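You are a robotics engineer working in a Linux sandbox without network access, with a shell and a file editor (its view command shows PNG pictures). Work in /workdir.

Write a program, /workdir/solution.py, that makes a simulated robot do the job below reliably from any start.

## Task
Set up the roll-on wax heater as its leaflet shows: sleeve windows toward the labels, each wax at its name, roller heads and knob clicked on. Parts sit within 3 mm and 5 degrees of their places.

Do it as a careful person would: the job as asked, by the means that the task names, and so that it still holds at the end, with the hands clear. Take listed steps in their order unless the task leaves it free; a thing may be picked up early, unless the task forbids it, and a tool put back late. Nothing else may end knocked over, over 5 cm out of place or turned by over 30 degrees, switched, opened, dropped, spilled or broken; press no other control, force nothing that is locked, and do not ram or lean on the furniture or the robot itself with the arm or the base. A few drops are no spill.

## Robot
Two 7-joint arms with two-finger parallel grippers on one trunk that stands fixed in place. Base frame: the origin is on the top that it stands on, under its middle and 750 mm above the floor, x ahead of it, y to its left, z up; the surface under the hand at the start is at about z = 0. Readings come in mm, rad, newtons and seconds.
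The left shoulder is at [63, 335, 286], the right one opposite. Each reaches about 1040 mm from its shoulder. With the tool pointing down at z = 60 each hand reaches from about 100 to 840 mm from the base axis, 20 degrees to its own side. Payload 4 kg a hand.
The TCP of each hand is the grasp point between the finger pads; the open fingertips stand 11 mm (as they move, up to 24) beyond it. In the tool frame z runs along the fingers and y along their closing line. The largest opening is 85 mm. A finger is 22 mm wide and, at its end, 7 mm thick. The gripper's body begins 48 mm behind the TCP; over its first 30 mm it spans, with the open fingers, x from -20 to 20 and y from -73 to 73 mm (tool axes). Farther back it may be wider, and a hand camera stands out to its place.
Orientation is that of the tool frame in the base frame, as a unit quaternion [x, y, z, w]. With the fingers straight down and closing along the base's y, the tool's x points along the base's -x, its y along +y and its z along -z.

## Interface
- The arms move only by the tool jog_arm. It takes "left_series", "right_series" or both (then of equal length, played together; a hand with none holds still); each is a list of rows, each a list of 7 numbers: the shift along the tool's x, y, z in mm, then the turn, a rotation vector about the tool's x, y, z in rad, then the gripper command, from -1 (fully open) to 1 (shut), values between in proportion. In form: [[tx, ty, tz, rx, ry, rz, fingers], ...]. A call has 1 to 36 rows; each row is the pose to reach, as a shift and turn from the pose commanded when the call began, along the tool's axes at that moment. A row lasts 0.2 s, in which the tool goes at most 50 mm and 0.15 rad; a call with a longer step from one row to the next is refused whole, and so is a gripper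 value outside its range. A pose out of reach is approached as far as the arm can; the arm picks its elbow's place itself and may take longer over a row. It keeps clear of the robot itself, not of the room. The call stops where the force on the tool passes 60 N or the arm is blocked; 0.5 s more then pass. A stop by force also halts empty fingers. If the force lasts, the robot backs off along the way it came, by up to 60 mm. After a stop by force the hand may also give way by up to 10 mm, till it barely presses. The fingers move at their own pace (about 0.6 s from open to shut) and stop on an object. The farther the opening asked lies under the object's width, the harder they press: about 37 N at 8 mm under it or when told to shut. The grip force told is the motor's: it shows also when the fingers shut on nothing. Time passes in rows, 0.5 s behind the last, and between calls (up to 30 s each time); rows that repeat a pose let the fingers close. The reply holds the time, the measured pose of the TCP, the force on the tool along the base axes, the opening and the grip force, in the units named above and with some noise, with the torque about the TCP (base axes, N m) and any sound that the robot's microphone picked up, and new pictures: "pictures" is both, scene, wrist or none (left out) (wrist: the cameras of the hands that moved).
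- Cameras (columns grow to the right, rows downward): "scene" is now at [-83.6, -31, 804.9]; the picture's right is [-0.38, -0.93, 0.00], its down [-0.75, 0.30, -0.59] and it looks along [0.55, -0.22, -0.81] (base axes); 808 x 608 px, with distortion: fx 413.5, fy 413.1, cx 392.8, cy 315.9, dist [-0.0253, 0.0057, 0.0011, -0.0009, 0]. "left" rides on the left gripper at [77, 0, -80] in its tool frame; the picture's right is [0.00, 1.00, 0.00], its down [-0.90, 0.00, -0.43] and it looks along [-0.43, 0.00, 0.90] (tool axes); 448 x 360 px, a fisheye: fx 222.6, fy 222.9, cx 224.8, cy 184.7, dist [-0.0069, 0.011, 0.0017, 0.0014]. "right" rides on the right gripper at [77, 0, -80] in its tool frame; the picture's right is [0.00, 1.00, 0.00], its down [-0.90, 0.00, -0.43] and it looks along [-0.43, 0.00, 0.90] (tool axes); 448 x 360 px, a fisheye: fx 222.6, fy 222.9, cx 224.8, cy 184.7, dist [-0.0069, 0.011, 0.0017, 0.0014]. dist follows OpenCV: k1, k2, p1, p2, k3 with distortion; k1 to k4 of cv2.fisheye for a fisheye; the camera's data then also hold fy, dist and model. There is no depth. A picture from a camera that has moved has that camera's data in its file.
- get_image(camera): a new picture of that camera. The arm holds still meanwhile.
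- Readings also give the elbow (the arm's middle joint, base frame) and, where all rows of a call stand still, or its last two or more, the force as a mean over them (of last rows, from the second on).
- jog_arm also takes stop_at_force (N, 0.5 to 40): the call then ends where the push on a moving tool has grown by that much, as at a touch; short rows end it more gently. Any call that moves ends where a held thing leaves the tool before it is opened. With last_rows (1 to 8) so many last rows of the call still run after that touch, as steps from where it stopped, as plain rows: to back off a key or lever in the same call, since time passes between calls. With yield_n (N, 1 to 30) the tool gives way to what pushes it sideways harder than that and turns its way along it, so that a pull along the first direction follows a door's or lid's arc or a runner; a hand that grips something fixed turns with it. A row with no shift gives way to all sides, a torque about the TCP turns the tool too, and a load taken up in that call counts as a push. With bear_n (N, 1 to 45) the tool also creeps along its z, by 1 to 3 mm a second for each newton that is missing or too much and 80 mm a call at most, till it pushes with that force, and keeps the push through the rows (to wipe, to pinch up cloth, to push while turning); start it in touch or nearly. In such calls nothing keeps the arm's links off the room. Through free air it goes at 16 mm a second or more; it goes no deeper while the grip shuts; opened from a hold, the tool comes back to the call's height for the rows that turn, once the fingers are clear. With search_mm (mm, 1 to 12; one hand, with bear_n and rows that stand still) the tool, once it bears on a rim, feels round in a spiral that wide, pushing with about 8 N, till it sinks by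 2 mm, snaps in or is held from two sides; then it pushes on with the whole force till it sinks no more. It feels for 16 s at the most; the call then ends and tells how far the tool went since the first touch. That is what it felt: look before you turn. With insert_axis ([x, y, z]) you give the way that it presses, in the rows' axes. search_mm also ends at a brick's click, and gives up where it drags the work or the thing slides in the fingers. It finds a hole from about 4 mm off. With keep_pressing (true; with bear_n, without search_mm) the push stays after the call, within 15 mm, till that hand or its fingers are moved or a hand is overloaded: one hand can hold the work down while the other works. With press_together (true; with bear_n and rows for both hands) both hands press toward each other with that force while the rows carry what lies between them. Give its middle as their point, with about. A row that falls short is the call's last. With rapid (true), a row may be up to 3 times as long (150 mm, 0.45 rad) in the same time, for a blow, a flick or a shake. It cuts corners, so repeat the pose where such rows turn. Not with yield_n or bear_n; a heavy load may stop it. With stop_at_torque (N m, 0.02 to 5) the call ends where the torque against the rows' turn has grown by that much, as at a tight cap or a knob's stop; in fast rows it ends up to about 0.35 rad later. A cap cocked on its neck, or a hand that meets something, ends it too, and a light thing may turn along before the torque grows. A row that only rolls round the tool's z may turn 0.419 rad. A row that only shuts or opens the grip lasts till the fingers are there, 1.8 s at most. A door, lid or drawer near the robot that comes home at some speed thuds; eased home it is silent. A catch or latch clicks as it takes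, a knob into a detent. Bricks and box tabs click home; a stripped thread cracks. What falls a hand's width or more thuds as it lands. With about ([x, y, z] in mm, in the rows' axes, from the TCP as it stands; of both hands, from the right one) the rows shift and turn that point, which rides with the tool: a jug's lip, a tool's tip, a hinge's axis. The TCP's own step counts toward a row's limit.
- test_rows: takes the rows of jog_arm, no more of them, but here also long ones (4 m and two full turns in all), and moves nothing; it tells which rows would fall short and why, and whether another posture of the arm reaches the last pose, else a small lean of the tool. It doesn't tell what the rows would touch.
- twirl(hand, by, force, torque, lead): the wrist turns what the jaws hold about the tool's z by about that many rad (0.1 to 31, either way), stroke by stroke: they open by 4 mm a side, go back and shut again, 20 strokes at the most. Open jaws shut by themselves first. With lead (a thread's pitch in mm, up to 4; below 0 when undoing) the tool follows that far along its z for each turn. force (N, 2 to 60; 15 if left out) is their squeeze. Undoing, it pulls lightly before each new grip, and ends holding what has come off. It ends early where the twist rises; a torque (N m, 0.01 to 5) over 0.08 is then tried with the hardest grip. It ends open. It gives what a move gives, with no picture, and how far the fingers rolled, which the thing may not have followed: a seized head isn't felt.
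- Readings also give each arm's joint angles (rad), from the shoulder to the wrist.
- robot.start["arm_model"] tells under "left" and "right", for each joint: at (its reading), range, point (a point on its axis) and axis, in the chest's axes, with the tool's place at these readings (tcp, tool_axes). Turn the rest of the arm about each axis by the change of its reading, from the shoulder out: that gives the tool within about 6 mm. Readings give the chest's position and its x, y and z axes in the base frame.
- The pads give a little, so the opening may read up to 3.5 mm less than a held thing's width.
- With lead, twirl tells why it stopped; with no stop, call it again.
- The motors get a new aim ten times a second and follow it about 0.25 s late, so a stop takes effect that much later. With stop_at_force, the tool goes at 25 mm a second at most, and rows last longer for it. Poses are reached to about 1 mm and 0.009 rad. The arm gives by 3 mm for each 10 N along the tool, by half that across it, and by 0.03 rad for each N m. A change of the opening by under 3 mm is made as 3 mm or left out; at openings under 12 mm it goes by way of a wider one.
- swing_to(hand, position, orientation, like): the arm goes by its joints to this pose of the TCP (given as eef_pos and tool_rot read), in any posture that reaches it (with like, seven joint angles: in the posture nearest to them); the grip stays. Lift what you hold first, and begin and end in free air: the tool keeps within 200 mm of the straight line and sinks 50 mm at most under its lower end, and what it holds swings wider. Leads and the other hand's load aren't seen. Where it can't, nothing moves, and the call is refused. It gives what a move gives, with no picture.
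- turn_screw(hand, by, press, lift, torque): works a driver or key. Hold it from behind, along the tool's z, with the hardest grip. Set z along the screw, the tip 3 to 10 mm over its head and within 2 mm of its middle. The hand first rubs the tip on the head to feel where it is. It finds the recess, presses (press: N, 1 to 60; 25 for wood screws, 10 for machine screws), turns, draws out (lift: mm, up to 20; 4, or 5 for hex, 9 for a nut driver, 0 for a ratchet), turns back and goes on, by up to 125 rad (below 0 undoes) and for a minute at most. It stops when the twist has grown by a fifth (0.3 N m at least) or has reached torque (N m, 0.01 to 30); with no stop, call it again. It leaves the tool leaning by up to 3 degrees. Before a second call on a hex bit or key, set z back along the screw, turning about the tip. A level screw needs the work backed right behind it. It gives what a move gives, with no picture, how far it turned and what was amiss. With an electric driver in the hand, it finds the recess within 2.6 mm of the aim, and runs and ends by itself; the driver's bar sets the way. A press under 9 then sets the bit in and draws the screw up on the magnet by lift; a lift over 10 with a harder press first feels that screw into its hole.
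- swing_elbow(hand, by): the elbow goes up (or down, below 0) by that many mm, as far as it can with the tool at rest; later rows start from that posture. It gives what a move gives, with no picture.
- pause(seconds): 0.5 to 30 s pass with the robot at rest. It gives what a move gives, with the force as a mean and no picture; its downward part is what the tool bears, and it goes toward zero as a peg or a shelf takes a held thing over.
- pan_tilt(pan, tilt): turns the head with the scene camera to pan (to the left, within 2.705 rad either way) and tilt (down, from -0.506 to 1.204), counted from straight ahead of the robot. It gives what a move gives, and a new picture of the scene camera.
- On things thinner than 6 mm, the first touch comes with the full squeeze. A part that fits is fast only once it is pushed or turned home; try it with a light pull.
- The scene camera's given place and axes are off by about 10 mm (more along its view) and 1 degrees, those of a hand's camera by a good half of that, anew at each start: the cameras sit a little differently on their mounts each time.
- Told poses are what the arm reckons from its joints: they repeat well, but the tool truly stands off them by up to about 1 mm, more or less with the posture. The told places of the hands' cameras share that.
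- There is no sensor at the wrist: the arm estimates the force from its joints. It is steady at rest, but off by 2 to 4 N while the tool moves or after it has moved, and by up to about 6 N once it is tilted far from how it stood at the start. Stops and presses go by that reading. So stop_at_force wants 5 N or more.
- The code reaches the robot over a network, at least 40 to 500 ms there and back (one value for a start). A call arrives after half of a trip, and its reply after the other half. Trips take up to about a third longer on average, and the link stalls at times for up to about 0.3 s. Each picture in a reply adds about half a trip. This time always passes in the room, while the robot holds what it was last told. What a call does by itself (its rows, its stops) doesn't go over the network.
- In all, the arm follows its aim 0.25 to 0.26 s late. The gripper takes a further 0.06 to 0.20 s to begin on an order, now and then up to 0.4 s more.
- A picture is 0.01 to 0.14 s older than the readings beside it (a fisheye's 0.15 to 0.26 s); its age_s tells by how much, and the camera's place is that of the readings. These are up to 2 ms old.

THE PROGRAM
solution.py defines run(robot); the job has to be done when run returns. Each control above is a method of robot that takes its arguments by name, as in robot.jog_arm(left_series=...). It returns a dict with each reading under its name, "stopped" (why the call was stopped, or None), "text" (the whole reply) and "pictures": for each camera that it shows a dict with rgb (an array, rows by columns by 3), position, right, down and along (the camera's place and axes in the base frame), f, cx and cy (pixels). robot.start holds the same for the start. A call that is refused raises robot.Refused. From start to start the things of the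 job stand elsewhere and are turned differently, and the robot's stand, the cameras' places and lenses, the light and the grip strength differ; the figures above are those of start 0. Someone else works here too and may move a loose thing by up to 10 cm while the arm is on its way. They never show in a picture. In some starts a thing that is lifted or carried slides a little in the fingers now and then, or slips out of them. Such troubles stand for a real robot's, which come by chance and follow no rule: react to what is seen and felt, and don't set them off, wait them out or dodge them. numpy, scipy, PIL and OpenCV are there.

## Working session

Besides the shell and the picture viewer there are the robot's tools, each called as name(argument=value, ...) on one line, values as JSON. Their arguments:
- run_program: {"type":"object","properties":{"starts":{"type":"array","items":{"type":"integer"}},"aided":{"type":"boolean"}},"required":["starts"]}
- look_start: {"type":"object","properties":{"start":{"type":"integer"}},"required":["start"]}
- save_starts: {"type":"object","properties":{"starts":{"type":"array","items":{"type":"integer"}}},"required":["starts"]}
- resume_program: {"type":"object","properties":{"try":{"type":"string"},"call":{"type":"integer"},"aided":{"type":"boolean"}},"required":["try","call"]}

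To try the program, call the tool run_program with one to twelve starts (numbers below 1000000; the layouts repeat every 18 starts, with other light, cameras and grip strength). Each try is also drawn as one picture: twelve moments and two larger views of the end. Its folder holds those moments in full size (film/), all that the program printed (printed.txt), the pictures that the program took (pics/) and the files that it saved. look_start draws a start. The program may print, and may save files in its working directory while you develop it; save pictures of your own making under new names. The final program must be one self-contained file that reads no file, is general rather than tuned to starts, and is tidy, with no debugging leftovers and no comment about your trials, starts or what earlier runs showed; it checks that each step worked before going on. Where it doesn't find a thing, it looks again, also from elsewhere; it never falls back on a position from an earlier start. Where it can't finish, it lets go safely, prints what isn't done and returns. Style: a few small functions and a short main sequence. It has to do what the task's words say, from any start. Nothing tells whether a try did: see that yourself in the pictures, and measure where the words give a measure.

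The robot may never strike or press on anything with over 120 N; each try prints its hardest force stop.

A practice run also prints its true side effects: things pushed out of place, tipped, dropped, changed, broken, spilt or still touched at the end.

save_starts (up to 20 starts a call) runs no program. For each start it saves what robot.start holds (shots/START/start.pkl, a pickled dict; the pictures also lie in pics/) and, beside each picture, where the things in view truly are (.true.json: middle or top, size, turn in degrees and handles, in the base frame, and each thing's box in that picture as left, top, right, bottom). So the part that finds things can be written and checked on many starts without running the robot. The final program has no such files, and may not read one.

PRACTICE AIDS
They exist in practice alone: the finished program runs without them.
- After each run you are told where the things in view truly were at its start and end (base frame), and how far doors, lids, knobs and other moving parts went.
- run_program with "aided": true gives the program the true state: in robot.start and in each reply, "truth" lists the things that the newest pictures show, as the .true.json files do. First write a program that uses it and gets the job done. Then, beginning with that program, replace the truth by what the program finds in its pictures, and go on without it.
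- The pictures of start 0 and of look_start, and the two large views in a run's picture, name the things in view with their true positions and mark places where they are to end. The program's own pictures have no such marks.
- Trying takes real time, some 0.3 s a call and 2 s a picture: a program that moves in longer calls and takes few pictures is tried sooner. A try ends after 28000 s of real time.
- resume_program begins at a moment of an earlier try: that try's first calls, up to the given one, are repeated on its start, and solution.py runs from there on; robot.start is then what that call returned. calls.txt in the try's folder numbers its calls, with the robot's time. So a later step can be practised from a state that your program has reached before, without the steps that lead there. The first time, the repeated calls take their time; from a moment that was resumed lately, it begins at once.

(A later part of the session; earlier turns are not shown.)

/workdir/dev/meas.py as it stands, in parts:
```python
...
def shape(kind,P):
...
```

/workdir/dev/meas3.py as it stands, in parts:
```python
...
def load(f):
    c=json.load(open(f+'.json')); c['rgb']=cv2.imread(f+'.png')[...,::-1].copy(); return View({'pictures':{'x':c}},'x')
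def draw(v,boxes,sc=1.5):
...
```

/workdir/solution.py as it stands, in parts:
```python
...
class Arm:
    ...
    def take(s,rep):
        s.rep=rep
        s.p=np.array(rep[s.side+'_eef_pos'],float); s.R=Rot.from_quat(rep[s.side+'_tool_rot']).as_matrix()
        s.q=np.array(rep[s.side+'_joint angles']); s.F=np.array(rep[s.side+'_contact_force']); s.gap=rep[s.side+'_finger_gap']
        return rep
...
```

View /workdir/tmp/a.png

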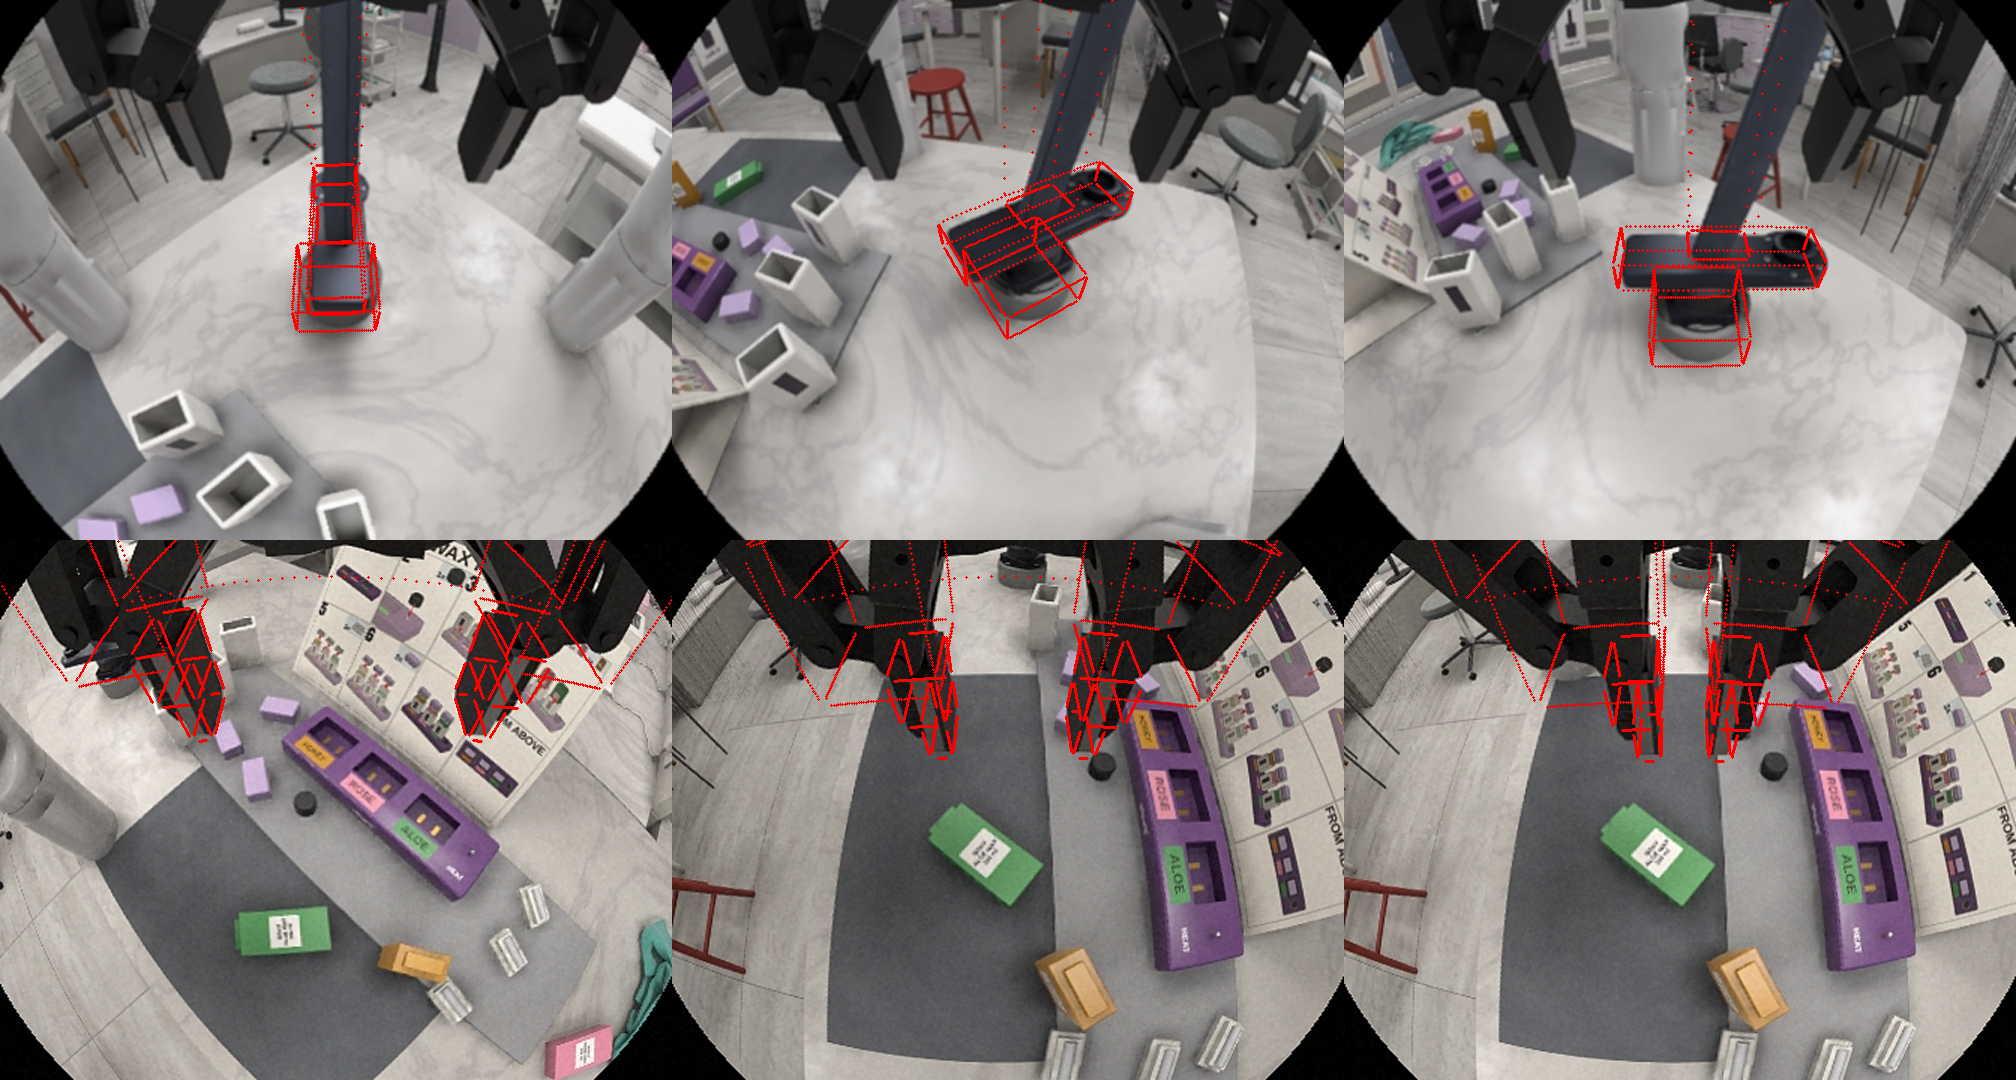

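View /workdir/tmp/b.png

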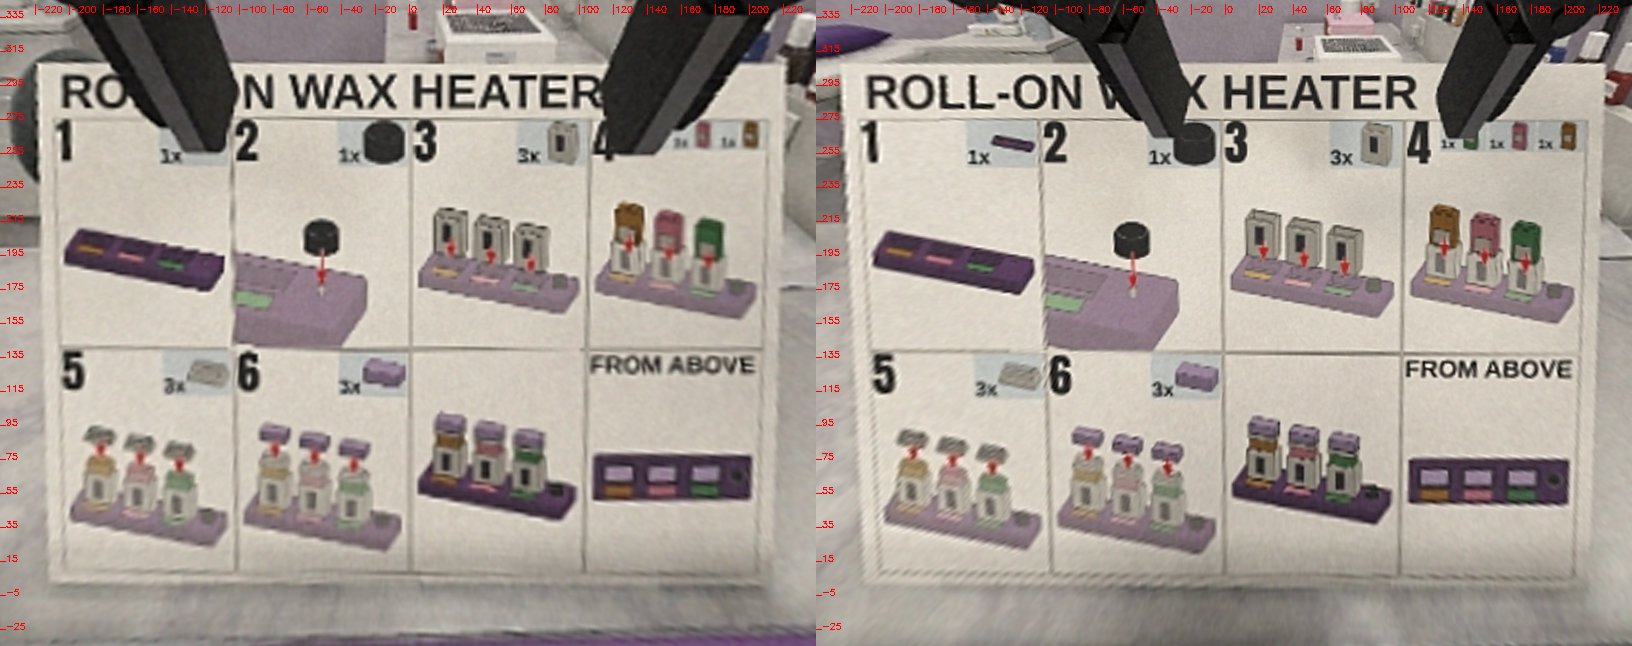

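```bash
cd /workdir; mkdir -p src; cat > src/a_geometry.py <<'EOF'
"""Sets up the roll-on wax heater in the leaflet's order: knob, sleeves, cartridges, heads, covers.

Every thing is a small solid model whose edges are fitted to the hand cameras' pictures.
Lengths are in mm, angles in rad; a pose is a 4 x 4 matrix in the base frame.
"""
from functools import cached_property
from itertools import product

import cv2
import numpy as np
from numpy.linalg import inv, norm
from scipy.spatial.transform import Rotation

X, Y, Z = np.eye(3)
PI = np.pi


class Trouble(Exception):
    """A step did not work; the message says what was seen or felt."""


# ---------------------------------------------------------------- geometry

def unit(v):
    return v / np.maximum(norm(v, axis=-1, keepdims=True), 1e-9)


def dot(a, b):
    return np.sum(a * b, axis=-1)


def pose(shift=(0, 0, 0), turn=(0, 0, 0)):
    """One pose, or an array of them, from shifts and rotation vectors."""
    shift, turn = np.broadcast_arrays(np.array(shift, float), np.array(turn, float))
    T = np.tile(np.eye(4), shift.shape[:-1] + (1, 1))
    T[..., :3, :3] = Rotation.from_rotvec(turn.reshape(-1, 3).copy()).as_matrix().reshape(shift.shape + (3,))
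    T[..., :3, 3] = shift
    return T


def frame(x, y, z, origin):
    """The pose (or poses) with these axes and this origin."""
    top = np.stack(np.broadcast_arrays(x, y, z, origin), -1)
    return np.concatenate([top, np.broadcast_to([0., 0, 0, 1], top.shape[:-2] + (1, 4))], -2)


def between(A, B):
    """The shift and turn that lead from pose A to pose B, in A's axes."""
    T = inv(A) @ B
    return np.concatenate([T[..., :3, 3], Rotation.from_matrix(T[..., :3, :3]).as_rotvec()], -1)


def place(T, points):
    return points @ T[:3, :3].T + T[:3, 3]


def block(xs, ys, zs):
    """A box between these bounds, as the matrix that maps the cube -1..1 onto it."""
    bounds = np.sort(np.array([xs, ys, zs], float))
    return frame(*np.diag(bounds[:, 1] - bounds[:, 0]) / 2, bounds.mean(1))


def grown(blocks, by):
    out = blocks.copy()
    out[..., :3, :3] *= np.maximum(1 + by / norm(out[..., :3, :3], axis=-2, keepdims=True), .01)
    return out


def clearance(moving, fixed, enough=30):
    """For each row of moving blocks, a lower bound of its distance from the fixed blocks."""
    span = abs(moving[..., :3, :3]).sum(-1)[:, :, None] + abs(fixed[:, :3, :3]).sum(-1)
    apart = (abs(moving[:, :, None, :3, 3] - fixed[:, :3, 3]) - span).max(-1)
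    row, i, j = np.nonzero(apart < enough)
    a, b = moving[row, i, :3].swapaxes(1, 2), fixed[j, :3].swapaxes(1, 2)
    crossed = np.cross(a[:, :3, None], b[:, None, :3]).reshape(-1, 9, 3) + 1e-4 * Z
    axes = unit(np.concatenate([a[:, :3], b[:, :3], crossed], 1)).swapaxes(1, 2)
    gaps = abs((a[:, 3:] - b[:, 3:]) @ axes)[:, 0] - abs(a[:, :3] @ axes).sum(1) - abs(b[:, :3] @ axes).sum(1)
    least = np.full(len(moving), float(enough))
    np.minimum.at(least, row, gaps.max(1))
    return least


def crossed_by(points, eye, blocks):
    """Which of the blocks (rows) lie between each point (columns) and the eye."""
    into = inv(blocks)
    start = points @ into[:, :3, :3].swapaxes(1, 2) + into[:, None, :3, 3]
    way = (into[:, :3, :3] @ eye + into[:, :3, 3])[:, None] - start + 1e-9
    low, high = (-1 - start) / way, (1 - start) / way
    return np.minimum(np.maximum(low, high).min(2), 1) > np.maximum(np.minimum(low, high).max(2), 0)

EOF
cat > src/d_arm.py <<'EOF'

# ---------------------------------------------------------------- arms

DOWN = pose(turn=PI * Y)
EYE = np.array([77., 0, -80])           # the hand camera in the tool frame
GAZE = np.array([-.34, 0, .94])         # the middle of its picture's part that the fingers leave free
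OPEN = 85.
TRUNK = np.array([block((-48, 48), (-48, 48), (0, 52)), block((-36, 36), (-36, 36), (0, 100)),
                  block((-112, 73), (-28, 28), (96, 126)),
                  pose((-12, 0, 110), -.17 * Y) @ block((-26, 26), (-22, 22), (0, 760)),
                  block((10, 110), (280, 380), (0, 340)), block((10, 110), (-380, -280), (0, 340))])


def fingertip(gap):
    """How far the fingertips stand beyond the TCP at this opening."""
    return np.sqrt(57 ** 2 - (gap / 2 - 5) ** 2) - 31.9


def hand_blocks(gap, tip):
    """The fingers, the gripper's body, the camera and the wrist, in the tool frame."""
    fingers = [block((-x, x), (side * gap / 2, side * (gap / 2 + y)), (tip - z0, tip - z1)) for side in (1, -1)
               for x, y, z0, z1 in ((11, 8, 0, 14), (11, 14, 14, 38), (15, 31, 42, 60), (20, 20, 40, 75))]
    return np.array(fingers + [block((-20, 20), (-70, 70), (-100, -48)), block((-40, 40), (-45, 45), (-170, -70)),
                               block((30, 96), (-25, 25), (-130, -72)), block((0, 92), (-48, 48), (-200, -130)),
                               block((-48, 48), (-48, 48), (-355, -170))])


def sweep(A, B, long_way=False):
    """Poses from A to B in steps that fit one row each; the roll goes the short or the long way round."""
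    ends = []
    for T in (A, B):
        lean = unit(np.cross(-Z, T[:3, 2])) * np.arccos(np.clip(-T[2, 2], -1, 1))
        level = pose(turn=-lean) @ T
        ends.append(np.r_[T[:3, 3], lean, np.arctan2(-level[1, 0], -level[0, 0])])
    change = ends[1] - ends[0]
    change[6] = (change[6] + PI) % (2 * PI) - PI
    change[6] -= long_way * np.copysign(2 * PI, change[6])
    count = int(max(norm(change[:3]) / 30, norm(change[3:]) / .1)) + 1
    steps = ends[0] + np.arange(1, count + 1)[:, None] / count * change
    return pose(steps[:, :3], steps[:, 3:6]) @ pose(turn=steps[:, 6:] * Z) @ DOWN


class Arm:
    """One arm: its last readings, what it can reach, and its moves."""

    def __init__(self, robot, side):
        self.robot, self.side = robot, side
        self.sign = 1 if side == "left" else -1
        self.shoulder = np.array([60., 330 * self.sign, 286])
        self.mount = np.eye(4)          # from the told place of the hand camera to its true one
        self.calibrated = self.parked = False
        self.asked_gap = OPEN
        self.load = None                # the thing in the fingers
        self.grip = None                # its pose in the tool frame
        self.read(robot.start)

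    def read(self, reply):
        self.reply = reply
        self.pose = pose(reply[self.side + "_eef_pos"], Rotation.from_quat(reply[self.side + "_tool_rot"]).as_rotvec())
        self.gap = reply[self.side + "_finger_gap"]
        if self.load:
            self.load.pose = self.pose @ self.grip
        return reply

    def posture(self, T):
        """With the elbow up: the wrist's and elbow's places, and the wrist's bend and roll."""
        wrist = T[..., :3, 3] - 309.5 * T[..., :3, 2]
        reach = norm(wrist - self.shoulder, axis=-1, keepdims=True)
        out = (wrist - self.shoulder) / reach
        along = np.clip((421 ** 2 - 314.5 ** 2 + reach ** 2) / (2 * reach), -421, 421)
        elbow = self.shoulder + out * along + unit(Z - out * out[..., 2:]) * np.sqrt(421 ** 2 - along ** 2)
        x, y, z = (dot(unit(wrist - elbow), T[..., :3, axis]) for axis in range(3))
        return wrist, elbow, np.arccos(np.clip(z, -1, 1)), np.arctan2(y, x)

    def reaches(self, T):
        wrist, _, bend, roll = self.posture(T)
        out = wrist - self.shoulder
        return ((abs(norm(out, axis=-1) - 492) < 230) & (norm(out[..., :2], axis=-1) > 150)
                & (bend > .25) & (bend < 1.9) & (abs(roll) < 2.6))

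    def blocks(self, T, hand):
        """The hand's blocks and the two long links, at each of these poses."""
        wrist, elbow, _, _ = self.posture(T)
        side = unit(np.cross(Z, wrist - self.shoulder))
        links = [frame((b - a) / 2, 48 * side, 48 * unit(np.cross(b - a, side)), (a + b) / 2)
                 for a, b in ((elbow, wrist), (.55 * self.shoulder + .45 * elbow, elbow))]
        return np.concatenate([T[:, None] @ hand, np.stack(links, 1)], 1)

    def jog(self, path, gap=None, **options):
        """One call through these poses; returns why it was stopped, or None."""
        self.asked_gap = self.asked_gap if gap is None else gap
        rows = [[*row, 1 - 2 * self.asked_gap / OPEN] for row in between(self.pose, np.array(path)).tolist()]
        self.parked = False
        return self.read(self.robot.jog_arm(**{self.side + "_series": rows}, **options))["stopped"]

    def follow(self, path, gap=None):
        """Goes along a path through free air."""
        for first in range(0, len(path), 24):
            stopped = self.jog(path[first:first + 24], gap)
            if stopped:
                raise Trouble(f"the {self.side} arm stopped on its way: {stopped}")
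            if norm(self.pose[:3, 3] - path[first:first + 24][-1][:3, 3]) > 6:
                raise Trouble(f"the {self.side} arm fell short of its aim")

    def park(self):
        """Lifts the empty hand clear and swings it aside, elbow up."""
        if self.parked:
            return
        out = self.pose[:3, 3] - self.shoulder
        high = self.pose.copy()
        high[:3, 3] = self.shoulder + unit(out * (1, 1, 0)) * np.clip(norm(out[:2]), 330, 450) + 130 * Z
        self.jog(sweep(self.pose, high)[:36], OPEN)
        aside = pose(self.shoulder + (300, 200 * self.sign, 130), (self.sign * .6 + PI) * Z) @ DOWN
        self.read(self.robot.swing_to(
            hand=self.side, position=aside[:3, 3].tolist(), like=[-.6, .1, 0, 1.6, 0, 1.4, 0],
            orientation=Rotation.from_matrix(aside[:3, :3]).as_quat().tolist()))
        self.parked = True

EOF
cat > dev/col.py <<'EOF'
import pickle
class W: pass
def room(arm, other, T, fixed, gap=OPEN):
    out=np.full(len(T),-99.); ok=arm.reaches(T)
    if ok.any(): out[ok]=clearance(arm.blocks(T[ok],hand_blocks(gap,fingertip(gap))),np.concatenate([fixed,other.blocks(other.pose[None],hand_blocks(OPEN,24))[0]]))
    return out
def route(arm,other,goal,fixed):
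    for via in [None]+[arm.shoulder+[r*np.cos(a),r*np.sin(a),90] for r in (400,300) for a in np.radians([0,-30,30,60,-60])]:
        for lw in (False,True):
            p=sweep(arm.pose,goal,lw)
            if via is not None:
                m=p[len(p)//2].copy(); m[:3,3]=via; p=np.concatenate([sweep(arm.pose,m),sweep(m,goal)])
            if room(arm,other,p,fixed).min()>8: return p
def viewpoint(arm,other,target,dist,direction,fixed):
    leans=[(0,0,0)]+[a*np.array([np.cos(b),np.sin(b),0]) for a in (.2,.4,.6) for b in np.arange(8)*PI/4]
    R=(pose(turn=leans)[:,None]@pose(turn=np.arange(24)[:,None]*PI/12*Z)@DOWN).reshape(-1,4,4)
    T=np.concatenate([pose(target)@R@pose(-EYE-d*dist*GAZE) for d in (1,1.15,1.3)])
    cost=3*norm(T[:,:3,:3]@GAZE-unit(np.array(direction,float)),axis=1)+np.arccos(-T[:,2,2].clip(-1,1))+.15*abs(arm.posture(T)[3]-arm.posture(arm.pose)[3])+np.repeat([0,.5,1.2],len(R))
    cost[room(arm,other,T,fixed)<15]=np.inf
    for i in np.argsort(cost)[:12]:
        if np.isfinite(cost[i]):
            p=route(arm,other,T[i],fixed)
            if p is not None: return p
def run(robot):
    arms={s:Arm(robot,s) for s in ('left','right')}
    tr={t['name']:t for t in robot.start['truth']}
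    d=tr['heater dock']; D=pose(d['centre'],np.radians(d['yaw'])*Z)
    A,B=(arms['right'],arms['left']) if D[1,3]<0 else (arms['left'],arms['right'])
    B.park(); A.park()
    LOG=[]
    fixed=np.concatenate([TRUNK,[block((-500,1500),(-1500,1500),(-50,275))]])
    def shot(tag,p):
        if p is None: print('none',tag); return
        A.follow(p); rep=A.reply; r=robot.get_image(camera=A.side); LOG.append(dict(tag=tag,side=A.side,pic=r['pictures'][A.side],pose=A.pose,gap=A.gap,truth=r['truth'],q=rep[A.side+'_joint angles'],model=A.posture(A.pose)))
    out=unit((D[:3,3]-A.shoulder)*(1,1,0))
    for a in (1.2,PI,-1.2):
        shot('dock',viewpoint(A,B,D[:3,3],370,.36*place(pose(turn=a*Z),out)-Z,fixed))
    for u,v in [(220,160),(440,160),(440,-160),(220,-160),(0,-160),(-220,-160),(-440,-160),(-440,160),(-220,160)]:
        shot('survey',viewpoint(A,B,place(D,np.array([u,v,0])),380,-Z,fixed))
    pickle.dump((robot.start,LOG),open('survey.pkl','wb'))
EOF
cat src/a_geometry.py src/d_arm.py dev/col.py > solution.py
```

```text
(no output)
```

run_program(starts=[5,14], aided=true)

```text
start 5: the program ran to its end; ended at 61 s after 29 calls; force stops 0; side effects: none; picture: runs/005_start5/film.png
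truly, at the start (base frame, mm): heater dock middle [426.0, -211.0, 32.0], turned -45.0 degrees; heating sleeve middle [93.0, -182.0, 44.0], turned 14.0 degrees; honey roll-on cartridge middle [461.0, -379.0, 63.0], turned 148.0 degrees; roller cover middle [202.0, -102.0, 20.0], turned -101.0 degrees; heating sleeve middle [57.0, 70.0, 19.0], turned -129.0 degrees; rose roll-on cartridge middle [613.0, -614.0, 55.0], turned -83.0 degrees; roller cover middle [340.0, -319.0, 20.0], turned 98.0 degrees; heating sleeve middle [190.0, 90.0, 52.0], turned -92.0 degrees; aloe roll-on cartridge middle [758.0, -358.0, 13.0], turned -20.0 degrees; roller cover middle [315.0, -28.0, 20.0], turned -77.0 degrees; roller head middle [473.0, -476.0, 20.0], turned 152.0 degrees; roller head middle [599.0, -401.0, 23.0], turned -142.0 degrees; roller head middle [632.0, -338.0, 23.0], turned 144.0 degrees; heat knob middle [296.0, -203.0, 18.0], turned -124.0 degrees; wax heater leaflet middle [550.0, -47.0, 133.0], turned -46.0 degrees; wax board middle [396.0, -240.0, 4.0], turned -45.0 degrees
truly, at the end (base frame, mm): heater dock middle [426.0, -211.0, 32.0], turned -45.0 degrees; heating sleeve middle [93.0, -182.0, 44.0], turned 14.0 degrees; honey roll-on cartridge middle [461.0, -379.0, 63.0], turned 148.0 degrees; roller cover middle [202.0, -102.0, 20.0], turned -101.0 degrees; heating sleeve middle [57.0, 70.0, 19.0], turned -129.0 degrees; rose roll-on cartridge middle [613.0, -614.0, 55.0], turned -83.0 degrees; roller cover middle [340.0, -319.0, 20.0], turned 98.0 degrees; heating sleeve middle [190.0, 90.0, 52.0], turned -92.0 degrees; aloe roll-on cartridge middle [758.0, -358.0, 13.0], turned -20.0 degrees; roller cover middle [315.0, -28.0, 20.0], turned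 -77.0 degrees; roller head middle [473.0, -476.0, 20.0], turned 152.0 degrees; roller head middle [599.0, -401.0, 23.0], turned -142.0 degrees; roller head middle [632.0, -338.0, 23.0], turned 144.0 degrees; heat knob middle [296.0, -203.0, 18.0], turned -124.0 degrees; wax heater leaflet middle [550.0, -47.0, 133.0], turned -46.0 degrees; wax board middle [396.0, -240.0, 4.0], turned -45.0 degrees

start 14: the program ran to its end; ended at 64 s after 29 calls; force stops 0; side effects: none; picture: runs/005_start14/film.png
truly, at the start (base frame, mm): heater dock middle [496.0, 282.0, 32.0], turned -135.0 degrees; heating sleeve middle [644.0, 593.0, 52.0], turned -135.0 degrees; honey roll-on cartridge middle [247.0, 10.0, 63.0], turned -65.0 degrees; roller cover middle [621.0, 478.0, 20.0], turned 39.0 degrees; heating sleeve middle [696.0, 541.0, 52.0], turned -135.0 degrees; rose roll-on cartridge middle [157.0, 197.0, 55.0], turned -146.0 degrees; roller cover middle [405.0, 401.0, 19.0], turned 6.0 degrees; heating sleeve middle [880.0, 376.0, 44.0], turned -69.0 degrees; aloe roll-on cartridge middle [187.0, -29.0, 17.0], turned -19.0 degrees; roller cover middle [668.0, 421.0, 20.0], turned -135.0 degrees; roller head middle [356.0, 289.0, 23.0], turned -39.0 degrees; roller head middle [295.0, 140.0, 23.0], turned -40.0 degrees; roller head middle [367.0, 86.0, 23.0], turned 176.0 degrees; heat knob middle [491.0, 463.0, 18.0], turned 149.0 degrees; wax board middle [466.0, 311.0, 4.0], turned -135.0 degrees; wax heater leaflet middle [670.0, 170.0, 133.0], turned -142.0 degrees
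truly, at the end (base frame, mm): heater dock middle [496.0, 282.0, 32.0], turned -135.0 degrees; heating sleeve middle [644.0, 593.0, 52.0], turned -135.0 degrees; honey roll-on cartridge middle [247.0, 10.0, 63.0], turned -65.0 degrees; roller cover middle [621.0, 478.0, 20.0], turned 39.0 degrees; heating sleeve middle [696.0, 541.0, 52.0], turned -135.0 degrees; rose roll-on cartridge middle [157.0, 197.0, 55.0], turned -146.0 degrees; roller cover middle [405.0, 401.0, 19.0], turned 6.0 degrees; heating sleeve middle [880.0, 376.0, 44.0], turned -69.0 degrees; aloe roll-on cartridge middle [187.0, -29.0, 17.0], turned -19.0 degrees; roller cover middle [668.0, 421.0, 20.0], turned -135.0 degrees; roller head middle [356.0, 289.0, 23.0], turned -39.0 degrees; roller head middle [295.0, 140.0, 23.0], turned -40.0 degrees; roller head middle [367.0, 86.0, 23.0], turned 176.0 degrees; heat knob middle [491.0, 463.0, 18.0], turned 149.0 degrees; wax heater leaflet middle [670.0, 170.0, 133.0], turned -142.0 degrees; gel polish bottle middle [552.0, -358.0, 171.0], turned 139.0 degrees
```

```bash
cd /workdir
python3 - <<'EOF'
import pickle,cv2,numpy as np
ims=[]
for s in (5,14):
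    st,L=pickle.load(open(f'runs/005_start{s}/survey.pkl','rb'))
    for l in L:
        print(l['pose'][:3,3].round(),np.round(l['q'],2),np.round(l['model'][2:],2))
        ims.append(cv2.resize(l['pic']['rgb'][::-1,::-1,::-1],None,fx=.7,fy=.7,interpolation=cv2.INTER_AREA))
while len(ims)%6: ims.append(ims[0]*0)
cv2.imwrite('tmp/a.png',np.vstack([np.hstack(ims[i:i+6]) for i in range(0,len(ims),6)]))
EOF
```

```text
[ 426. -278.  352.] [-0.07  0.15 -0.25  1.56  0.04  1.44 -1.75] [ 1.44 -1.72]
[ 491. -194.  353.] [-0.06  0.39 -0.57  1.29  0.21  1.52 -0.22] [ 1.5  -0.04]
[ 377. -163.  352.] [-0.39  0.25 -1.11  1.57  0.22  1.46  1.63] [1.43 1.88]
[ 695. -313.  309.] [-0.31  0.99 -0.77  0.47  0.23  1.77  1.47] [1.79 1.66]
[ 791. -410.  308.] [-0.26  0.82 -0.4   0.73  0.29  1.22 -0.  ] [1.21 0.13]
[ 581. -594.  307.] [-0.49  0.42 -0.14  1.42  0.26  0.96 -0.53] [ 0.95 -0.47]
[ 426. -437.  308.] [-0.3  -0.02 -0.22  1.97  0.33  0.91 -0.87] [ 0.91 -0.89]
[ 310. -322.  315.] [-0.24 -0.23 -0.36  2.03  0.08  1.2  -0.92] [ 1.22 -1.08]
[ 154. -168.  315.] [ 0.12 -0.53 -0.62  2.1  -0.18  1.33 -0.68] [ 1.33 -1.42]
[ 44. -55. 308.] [ 0.94 -0.22 -0.21  2.12 -0.47  1.14  1.39] [1.1  1.31]
[271. 171. 309.] [ 0.87  0.51 -0.13  1.26 -0.34  1.31  1.45] [1.33 1.5 ]
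[383.  -3. 307.] [ 0.64  0.2   0.09  1.72 -0.42  1.04  1.2 ] [1.03 1.18]
[462. 223. 353.] [-0.14  0.29 -0.56  1.41  0.16  1.48  1.68] [ 1.46 -1.83]
[564. 282. 351.] [ 0.04  0.48 -0.09  1.09  0.04  1.57 -0.12] [1.57 0.1 ]
[479. 348. 353.] [ 0.16  0.25  0.28  1.42 -0.07  1.47 -1.72] [1.47 1.79]
[411. -30. 308.] [ 0.97  0.53 -0.1   1.23  0.44  1.52 -1.9 ] [1.5  1.87]
[ 237. -142.  309.] [ 1.22  0.44 -0.35  1.39  0.56  1.35 -1.67] [1.29 1.56]
[ 30. 128. 306.] [ 1.37 -0.43 -0.56  2.19  0.15  1.15 -1.18] [1.29 1.69]
[225. 236. 314.] [ 0.86 -0.3   0.01  2.09  0.21  1.36 -1.67] [1.36 1.67]
[383. 335. 308.] [ 0.57  0.11  0.26  1.82  0.36  1.35 -1.99] [1.37 2.03]
[580. 509. 307.] [ 0.03  0.81  0.54  0.76 -0.02  1.81 -1.97] [1.84 2.15]
[653. 663. 308.] [-0.39  0.64  0.13  1.04  0.04  1.08 -0.31] [1.09 0.38]
[829. 389. 346.] [ 0.15  0.95  0.28  0.39  0.2   1.4  -0.81] [1.41 0.87]
[723. 283. 308.] [ 0.32  0.72  0.24  0.89  0.17  1.3  -0.97] [1.32 1.06]
```

View /workdir/tmp/a.png

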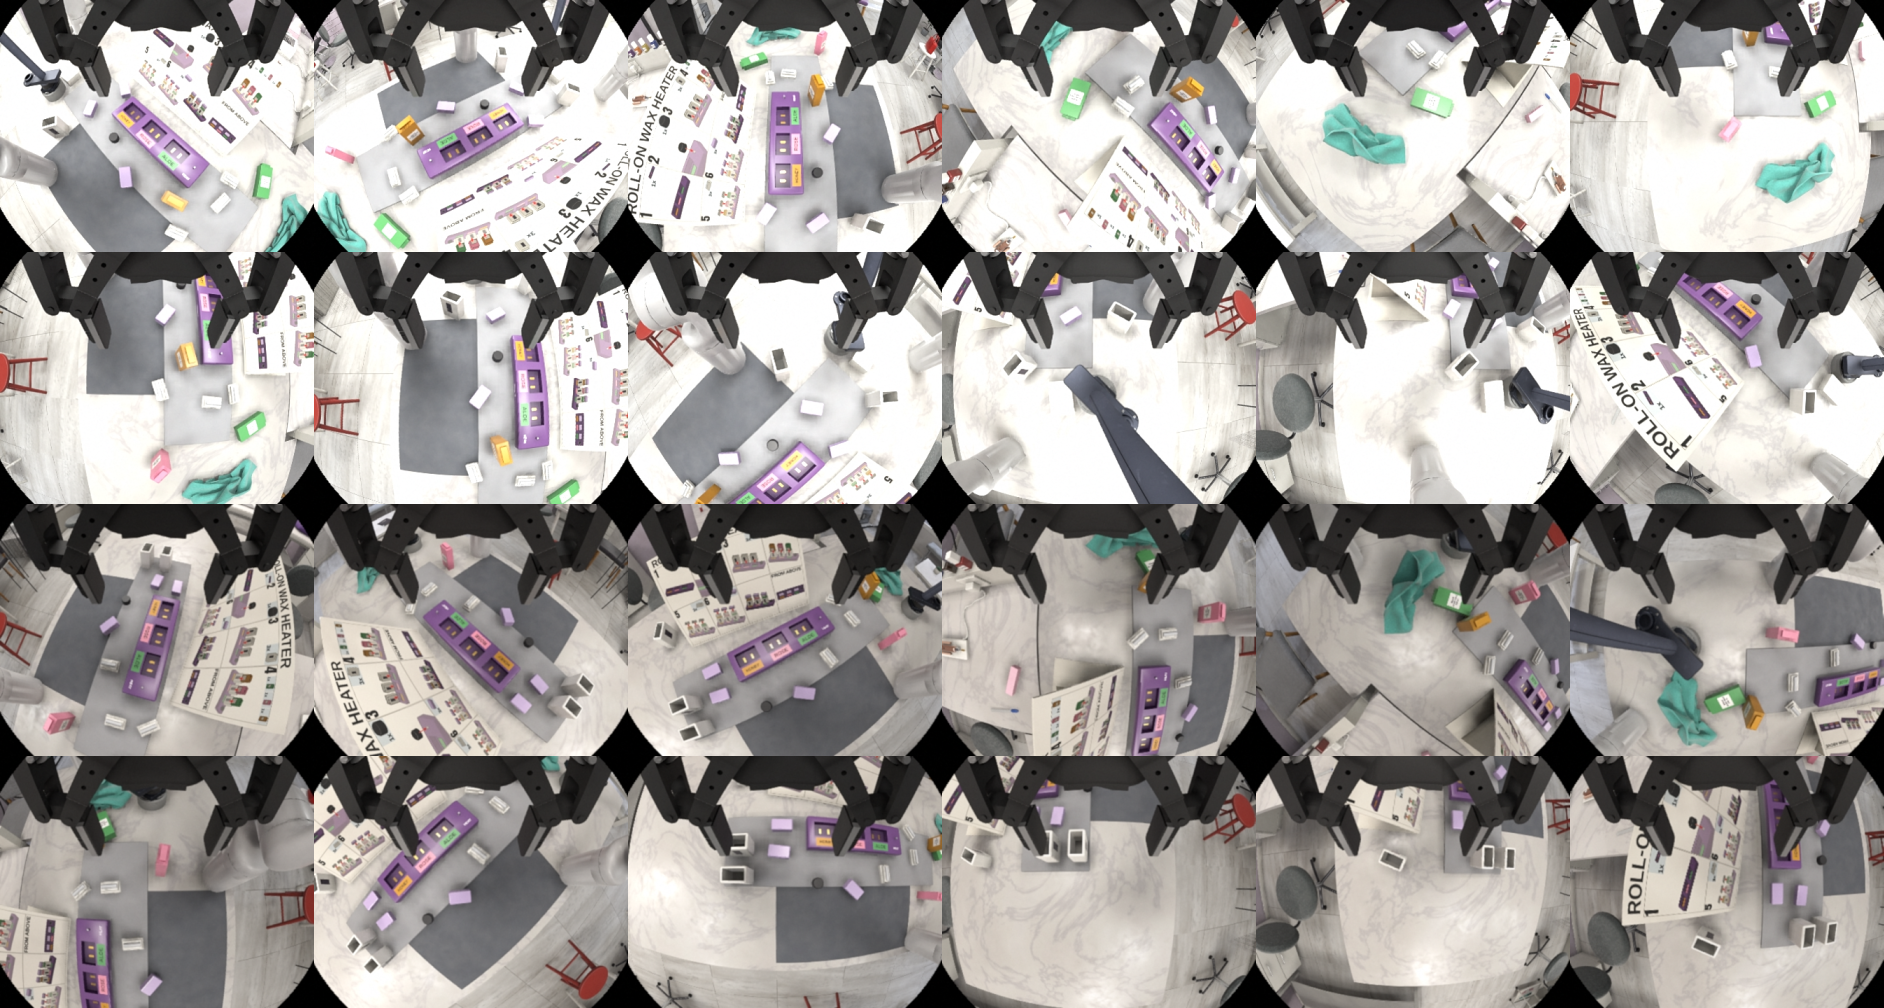

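```bash
cd /workdir; python3 - <<'EOF'
import pickle,cv2,numpy as np
ims=[]
for s in range(18):
    st=pickle.load(open(f'shots/{s}/start.pkl','rb'))
    side='left' if s in(10,14) else 'right'
    im=cv2.resize(st['pictures'][side]['rgb'][::-1,::-1,::-1],None,fx=.7,fy=.7,interpolation=cv2.INTER_AREA); cv2.putText(im,str(s),(5,20),0,.7,(0,0,255),2); ims.append(im)
    print(s,[(c[0],np.percentile(st['pictures'][c]['rgb'].reshape(-1,3),75,axis=0).astype(int).tolist(),round(float((st['pictures'][c]['rgb'].min(2)>250).mean()),2)) for c in ('scene','left','right')])
cv2.imwrite('tmp/a.png',np.vstack([np.hstack(ims[i:i+6]) for i in range(0,len(ims),6)]))
EOF
```

```text
0 [('s', [196, 195, 192], 0.0), ('l', [168, 164, 161], 0.0), ('r', [180, 175, 167], 0.0)]
1 [('s', [188, 181, 177], 0.0), ('l', [170, 161, 155], 0.0), ('r', [167, 159, 155], 0.0)]
2 [('s', [191, 186, 179], 0.0), ('l', [177, 172, 168], 0.0), ('r', [161, 166, 165], 0.0)]
3 [('s', [190, 173, 166], 0.0), ('l', [219, 203, 190], 0.0), ('r', [187, 178, 169], 0.0)]
4 [('s', [164, 170, 178], 0.0), ('l', [148, 148, 153], 0.0), ('r', [191, 191, 184], 0.0)]
5 [('s', [206, 187, 170], 0.0), ('l', [197, 182, 168], 0.0), ('r', [239, 235, 228], 0.06)]
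6 [('s', [189, 181, 171], 0.0), ('l', [188, 176, 164], 0.0), ('r', [187, 184, 178], 0.0)]
7 [('s', [185, 185, 186], 0.0), ('l', [172, 175, 172], 0.0), ('r', [177, 180, 178], 0.0)]
8 [('s', [187, 176, 160], 0.0), ('l', [171, 163, 155], 0.0), ('r', [187, 173, 156], 0.0)]
9 [('s', [195, 187, 179], 0.0), ('l', [181, 196, 202], 0.0), ('r', [187, 180, 174], 0.0)]
10 [('s', [185, 177, 172], 0.0), ('l', [228, 213, 205], 0.01), ('r', [200, 191, 184], 0.0)]
11 [('s', [192, 182, 172], 0.0), ('l', [201, 187, 177], 0.0), ('r', [198, 186, 177], 0.0)]
12 [('s', [185, 176, 162], 0.0), ('l', [174, 170, 163], 0.0), ('r', [160, 155, 150], 0.0)]
13 [('s', [174, 167, 158], 0.0), ('l', [185, 170, 158], 0.0), ('r', [180, 169, 159], 0.0)]
14 [('s', [213, 206, 200], 0.04), ('l', [196, 189, 182], 0.0), ('r', [199, 196, 191], 0.0)]
15 [('s', [189, 189, 185], 0.0), ('l', [203, 196, 190], 0.0), ('r', [174, 172, 166], 0.0)]
16 [('s', [209, 199, 183], 0.01), ('l', [172, 163, 149], 0.0), ('r', [182, 171, 148], 0.0)]
17 [('s', [180, 195, 202], 0.0), ('l', [183, 184, 181], 0.0), ('r', [192, 188, 187], 0.0)]
```

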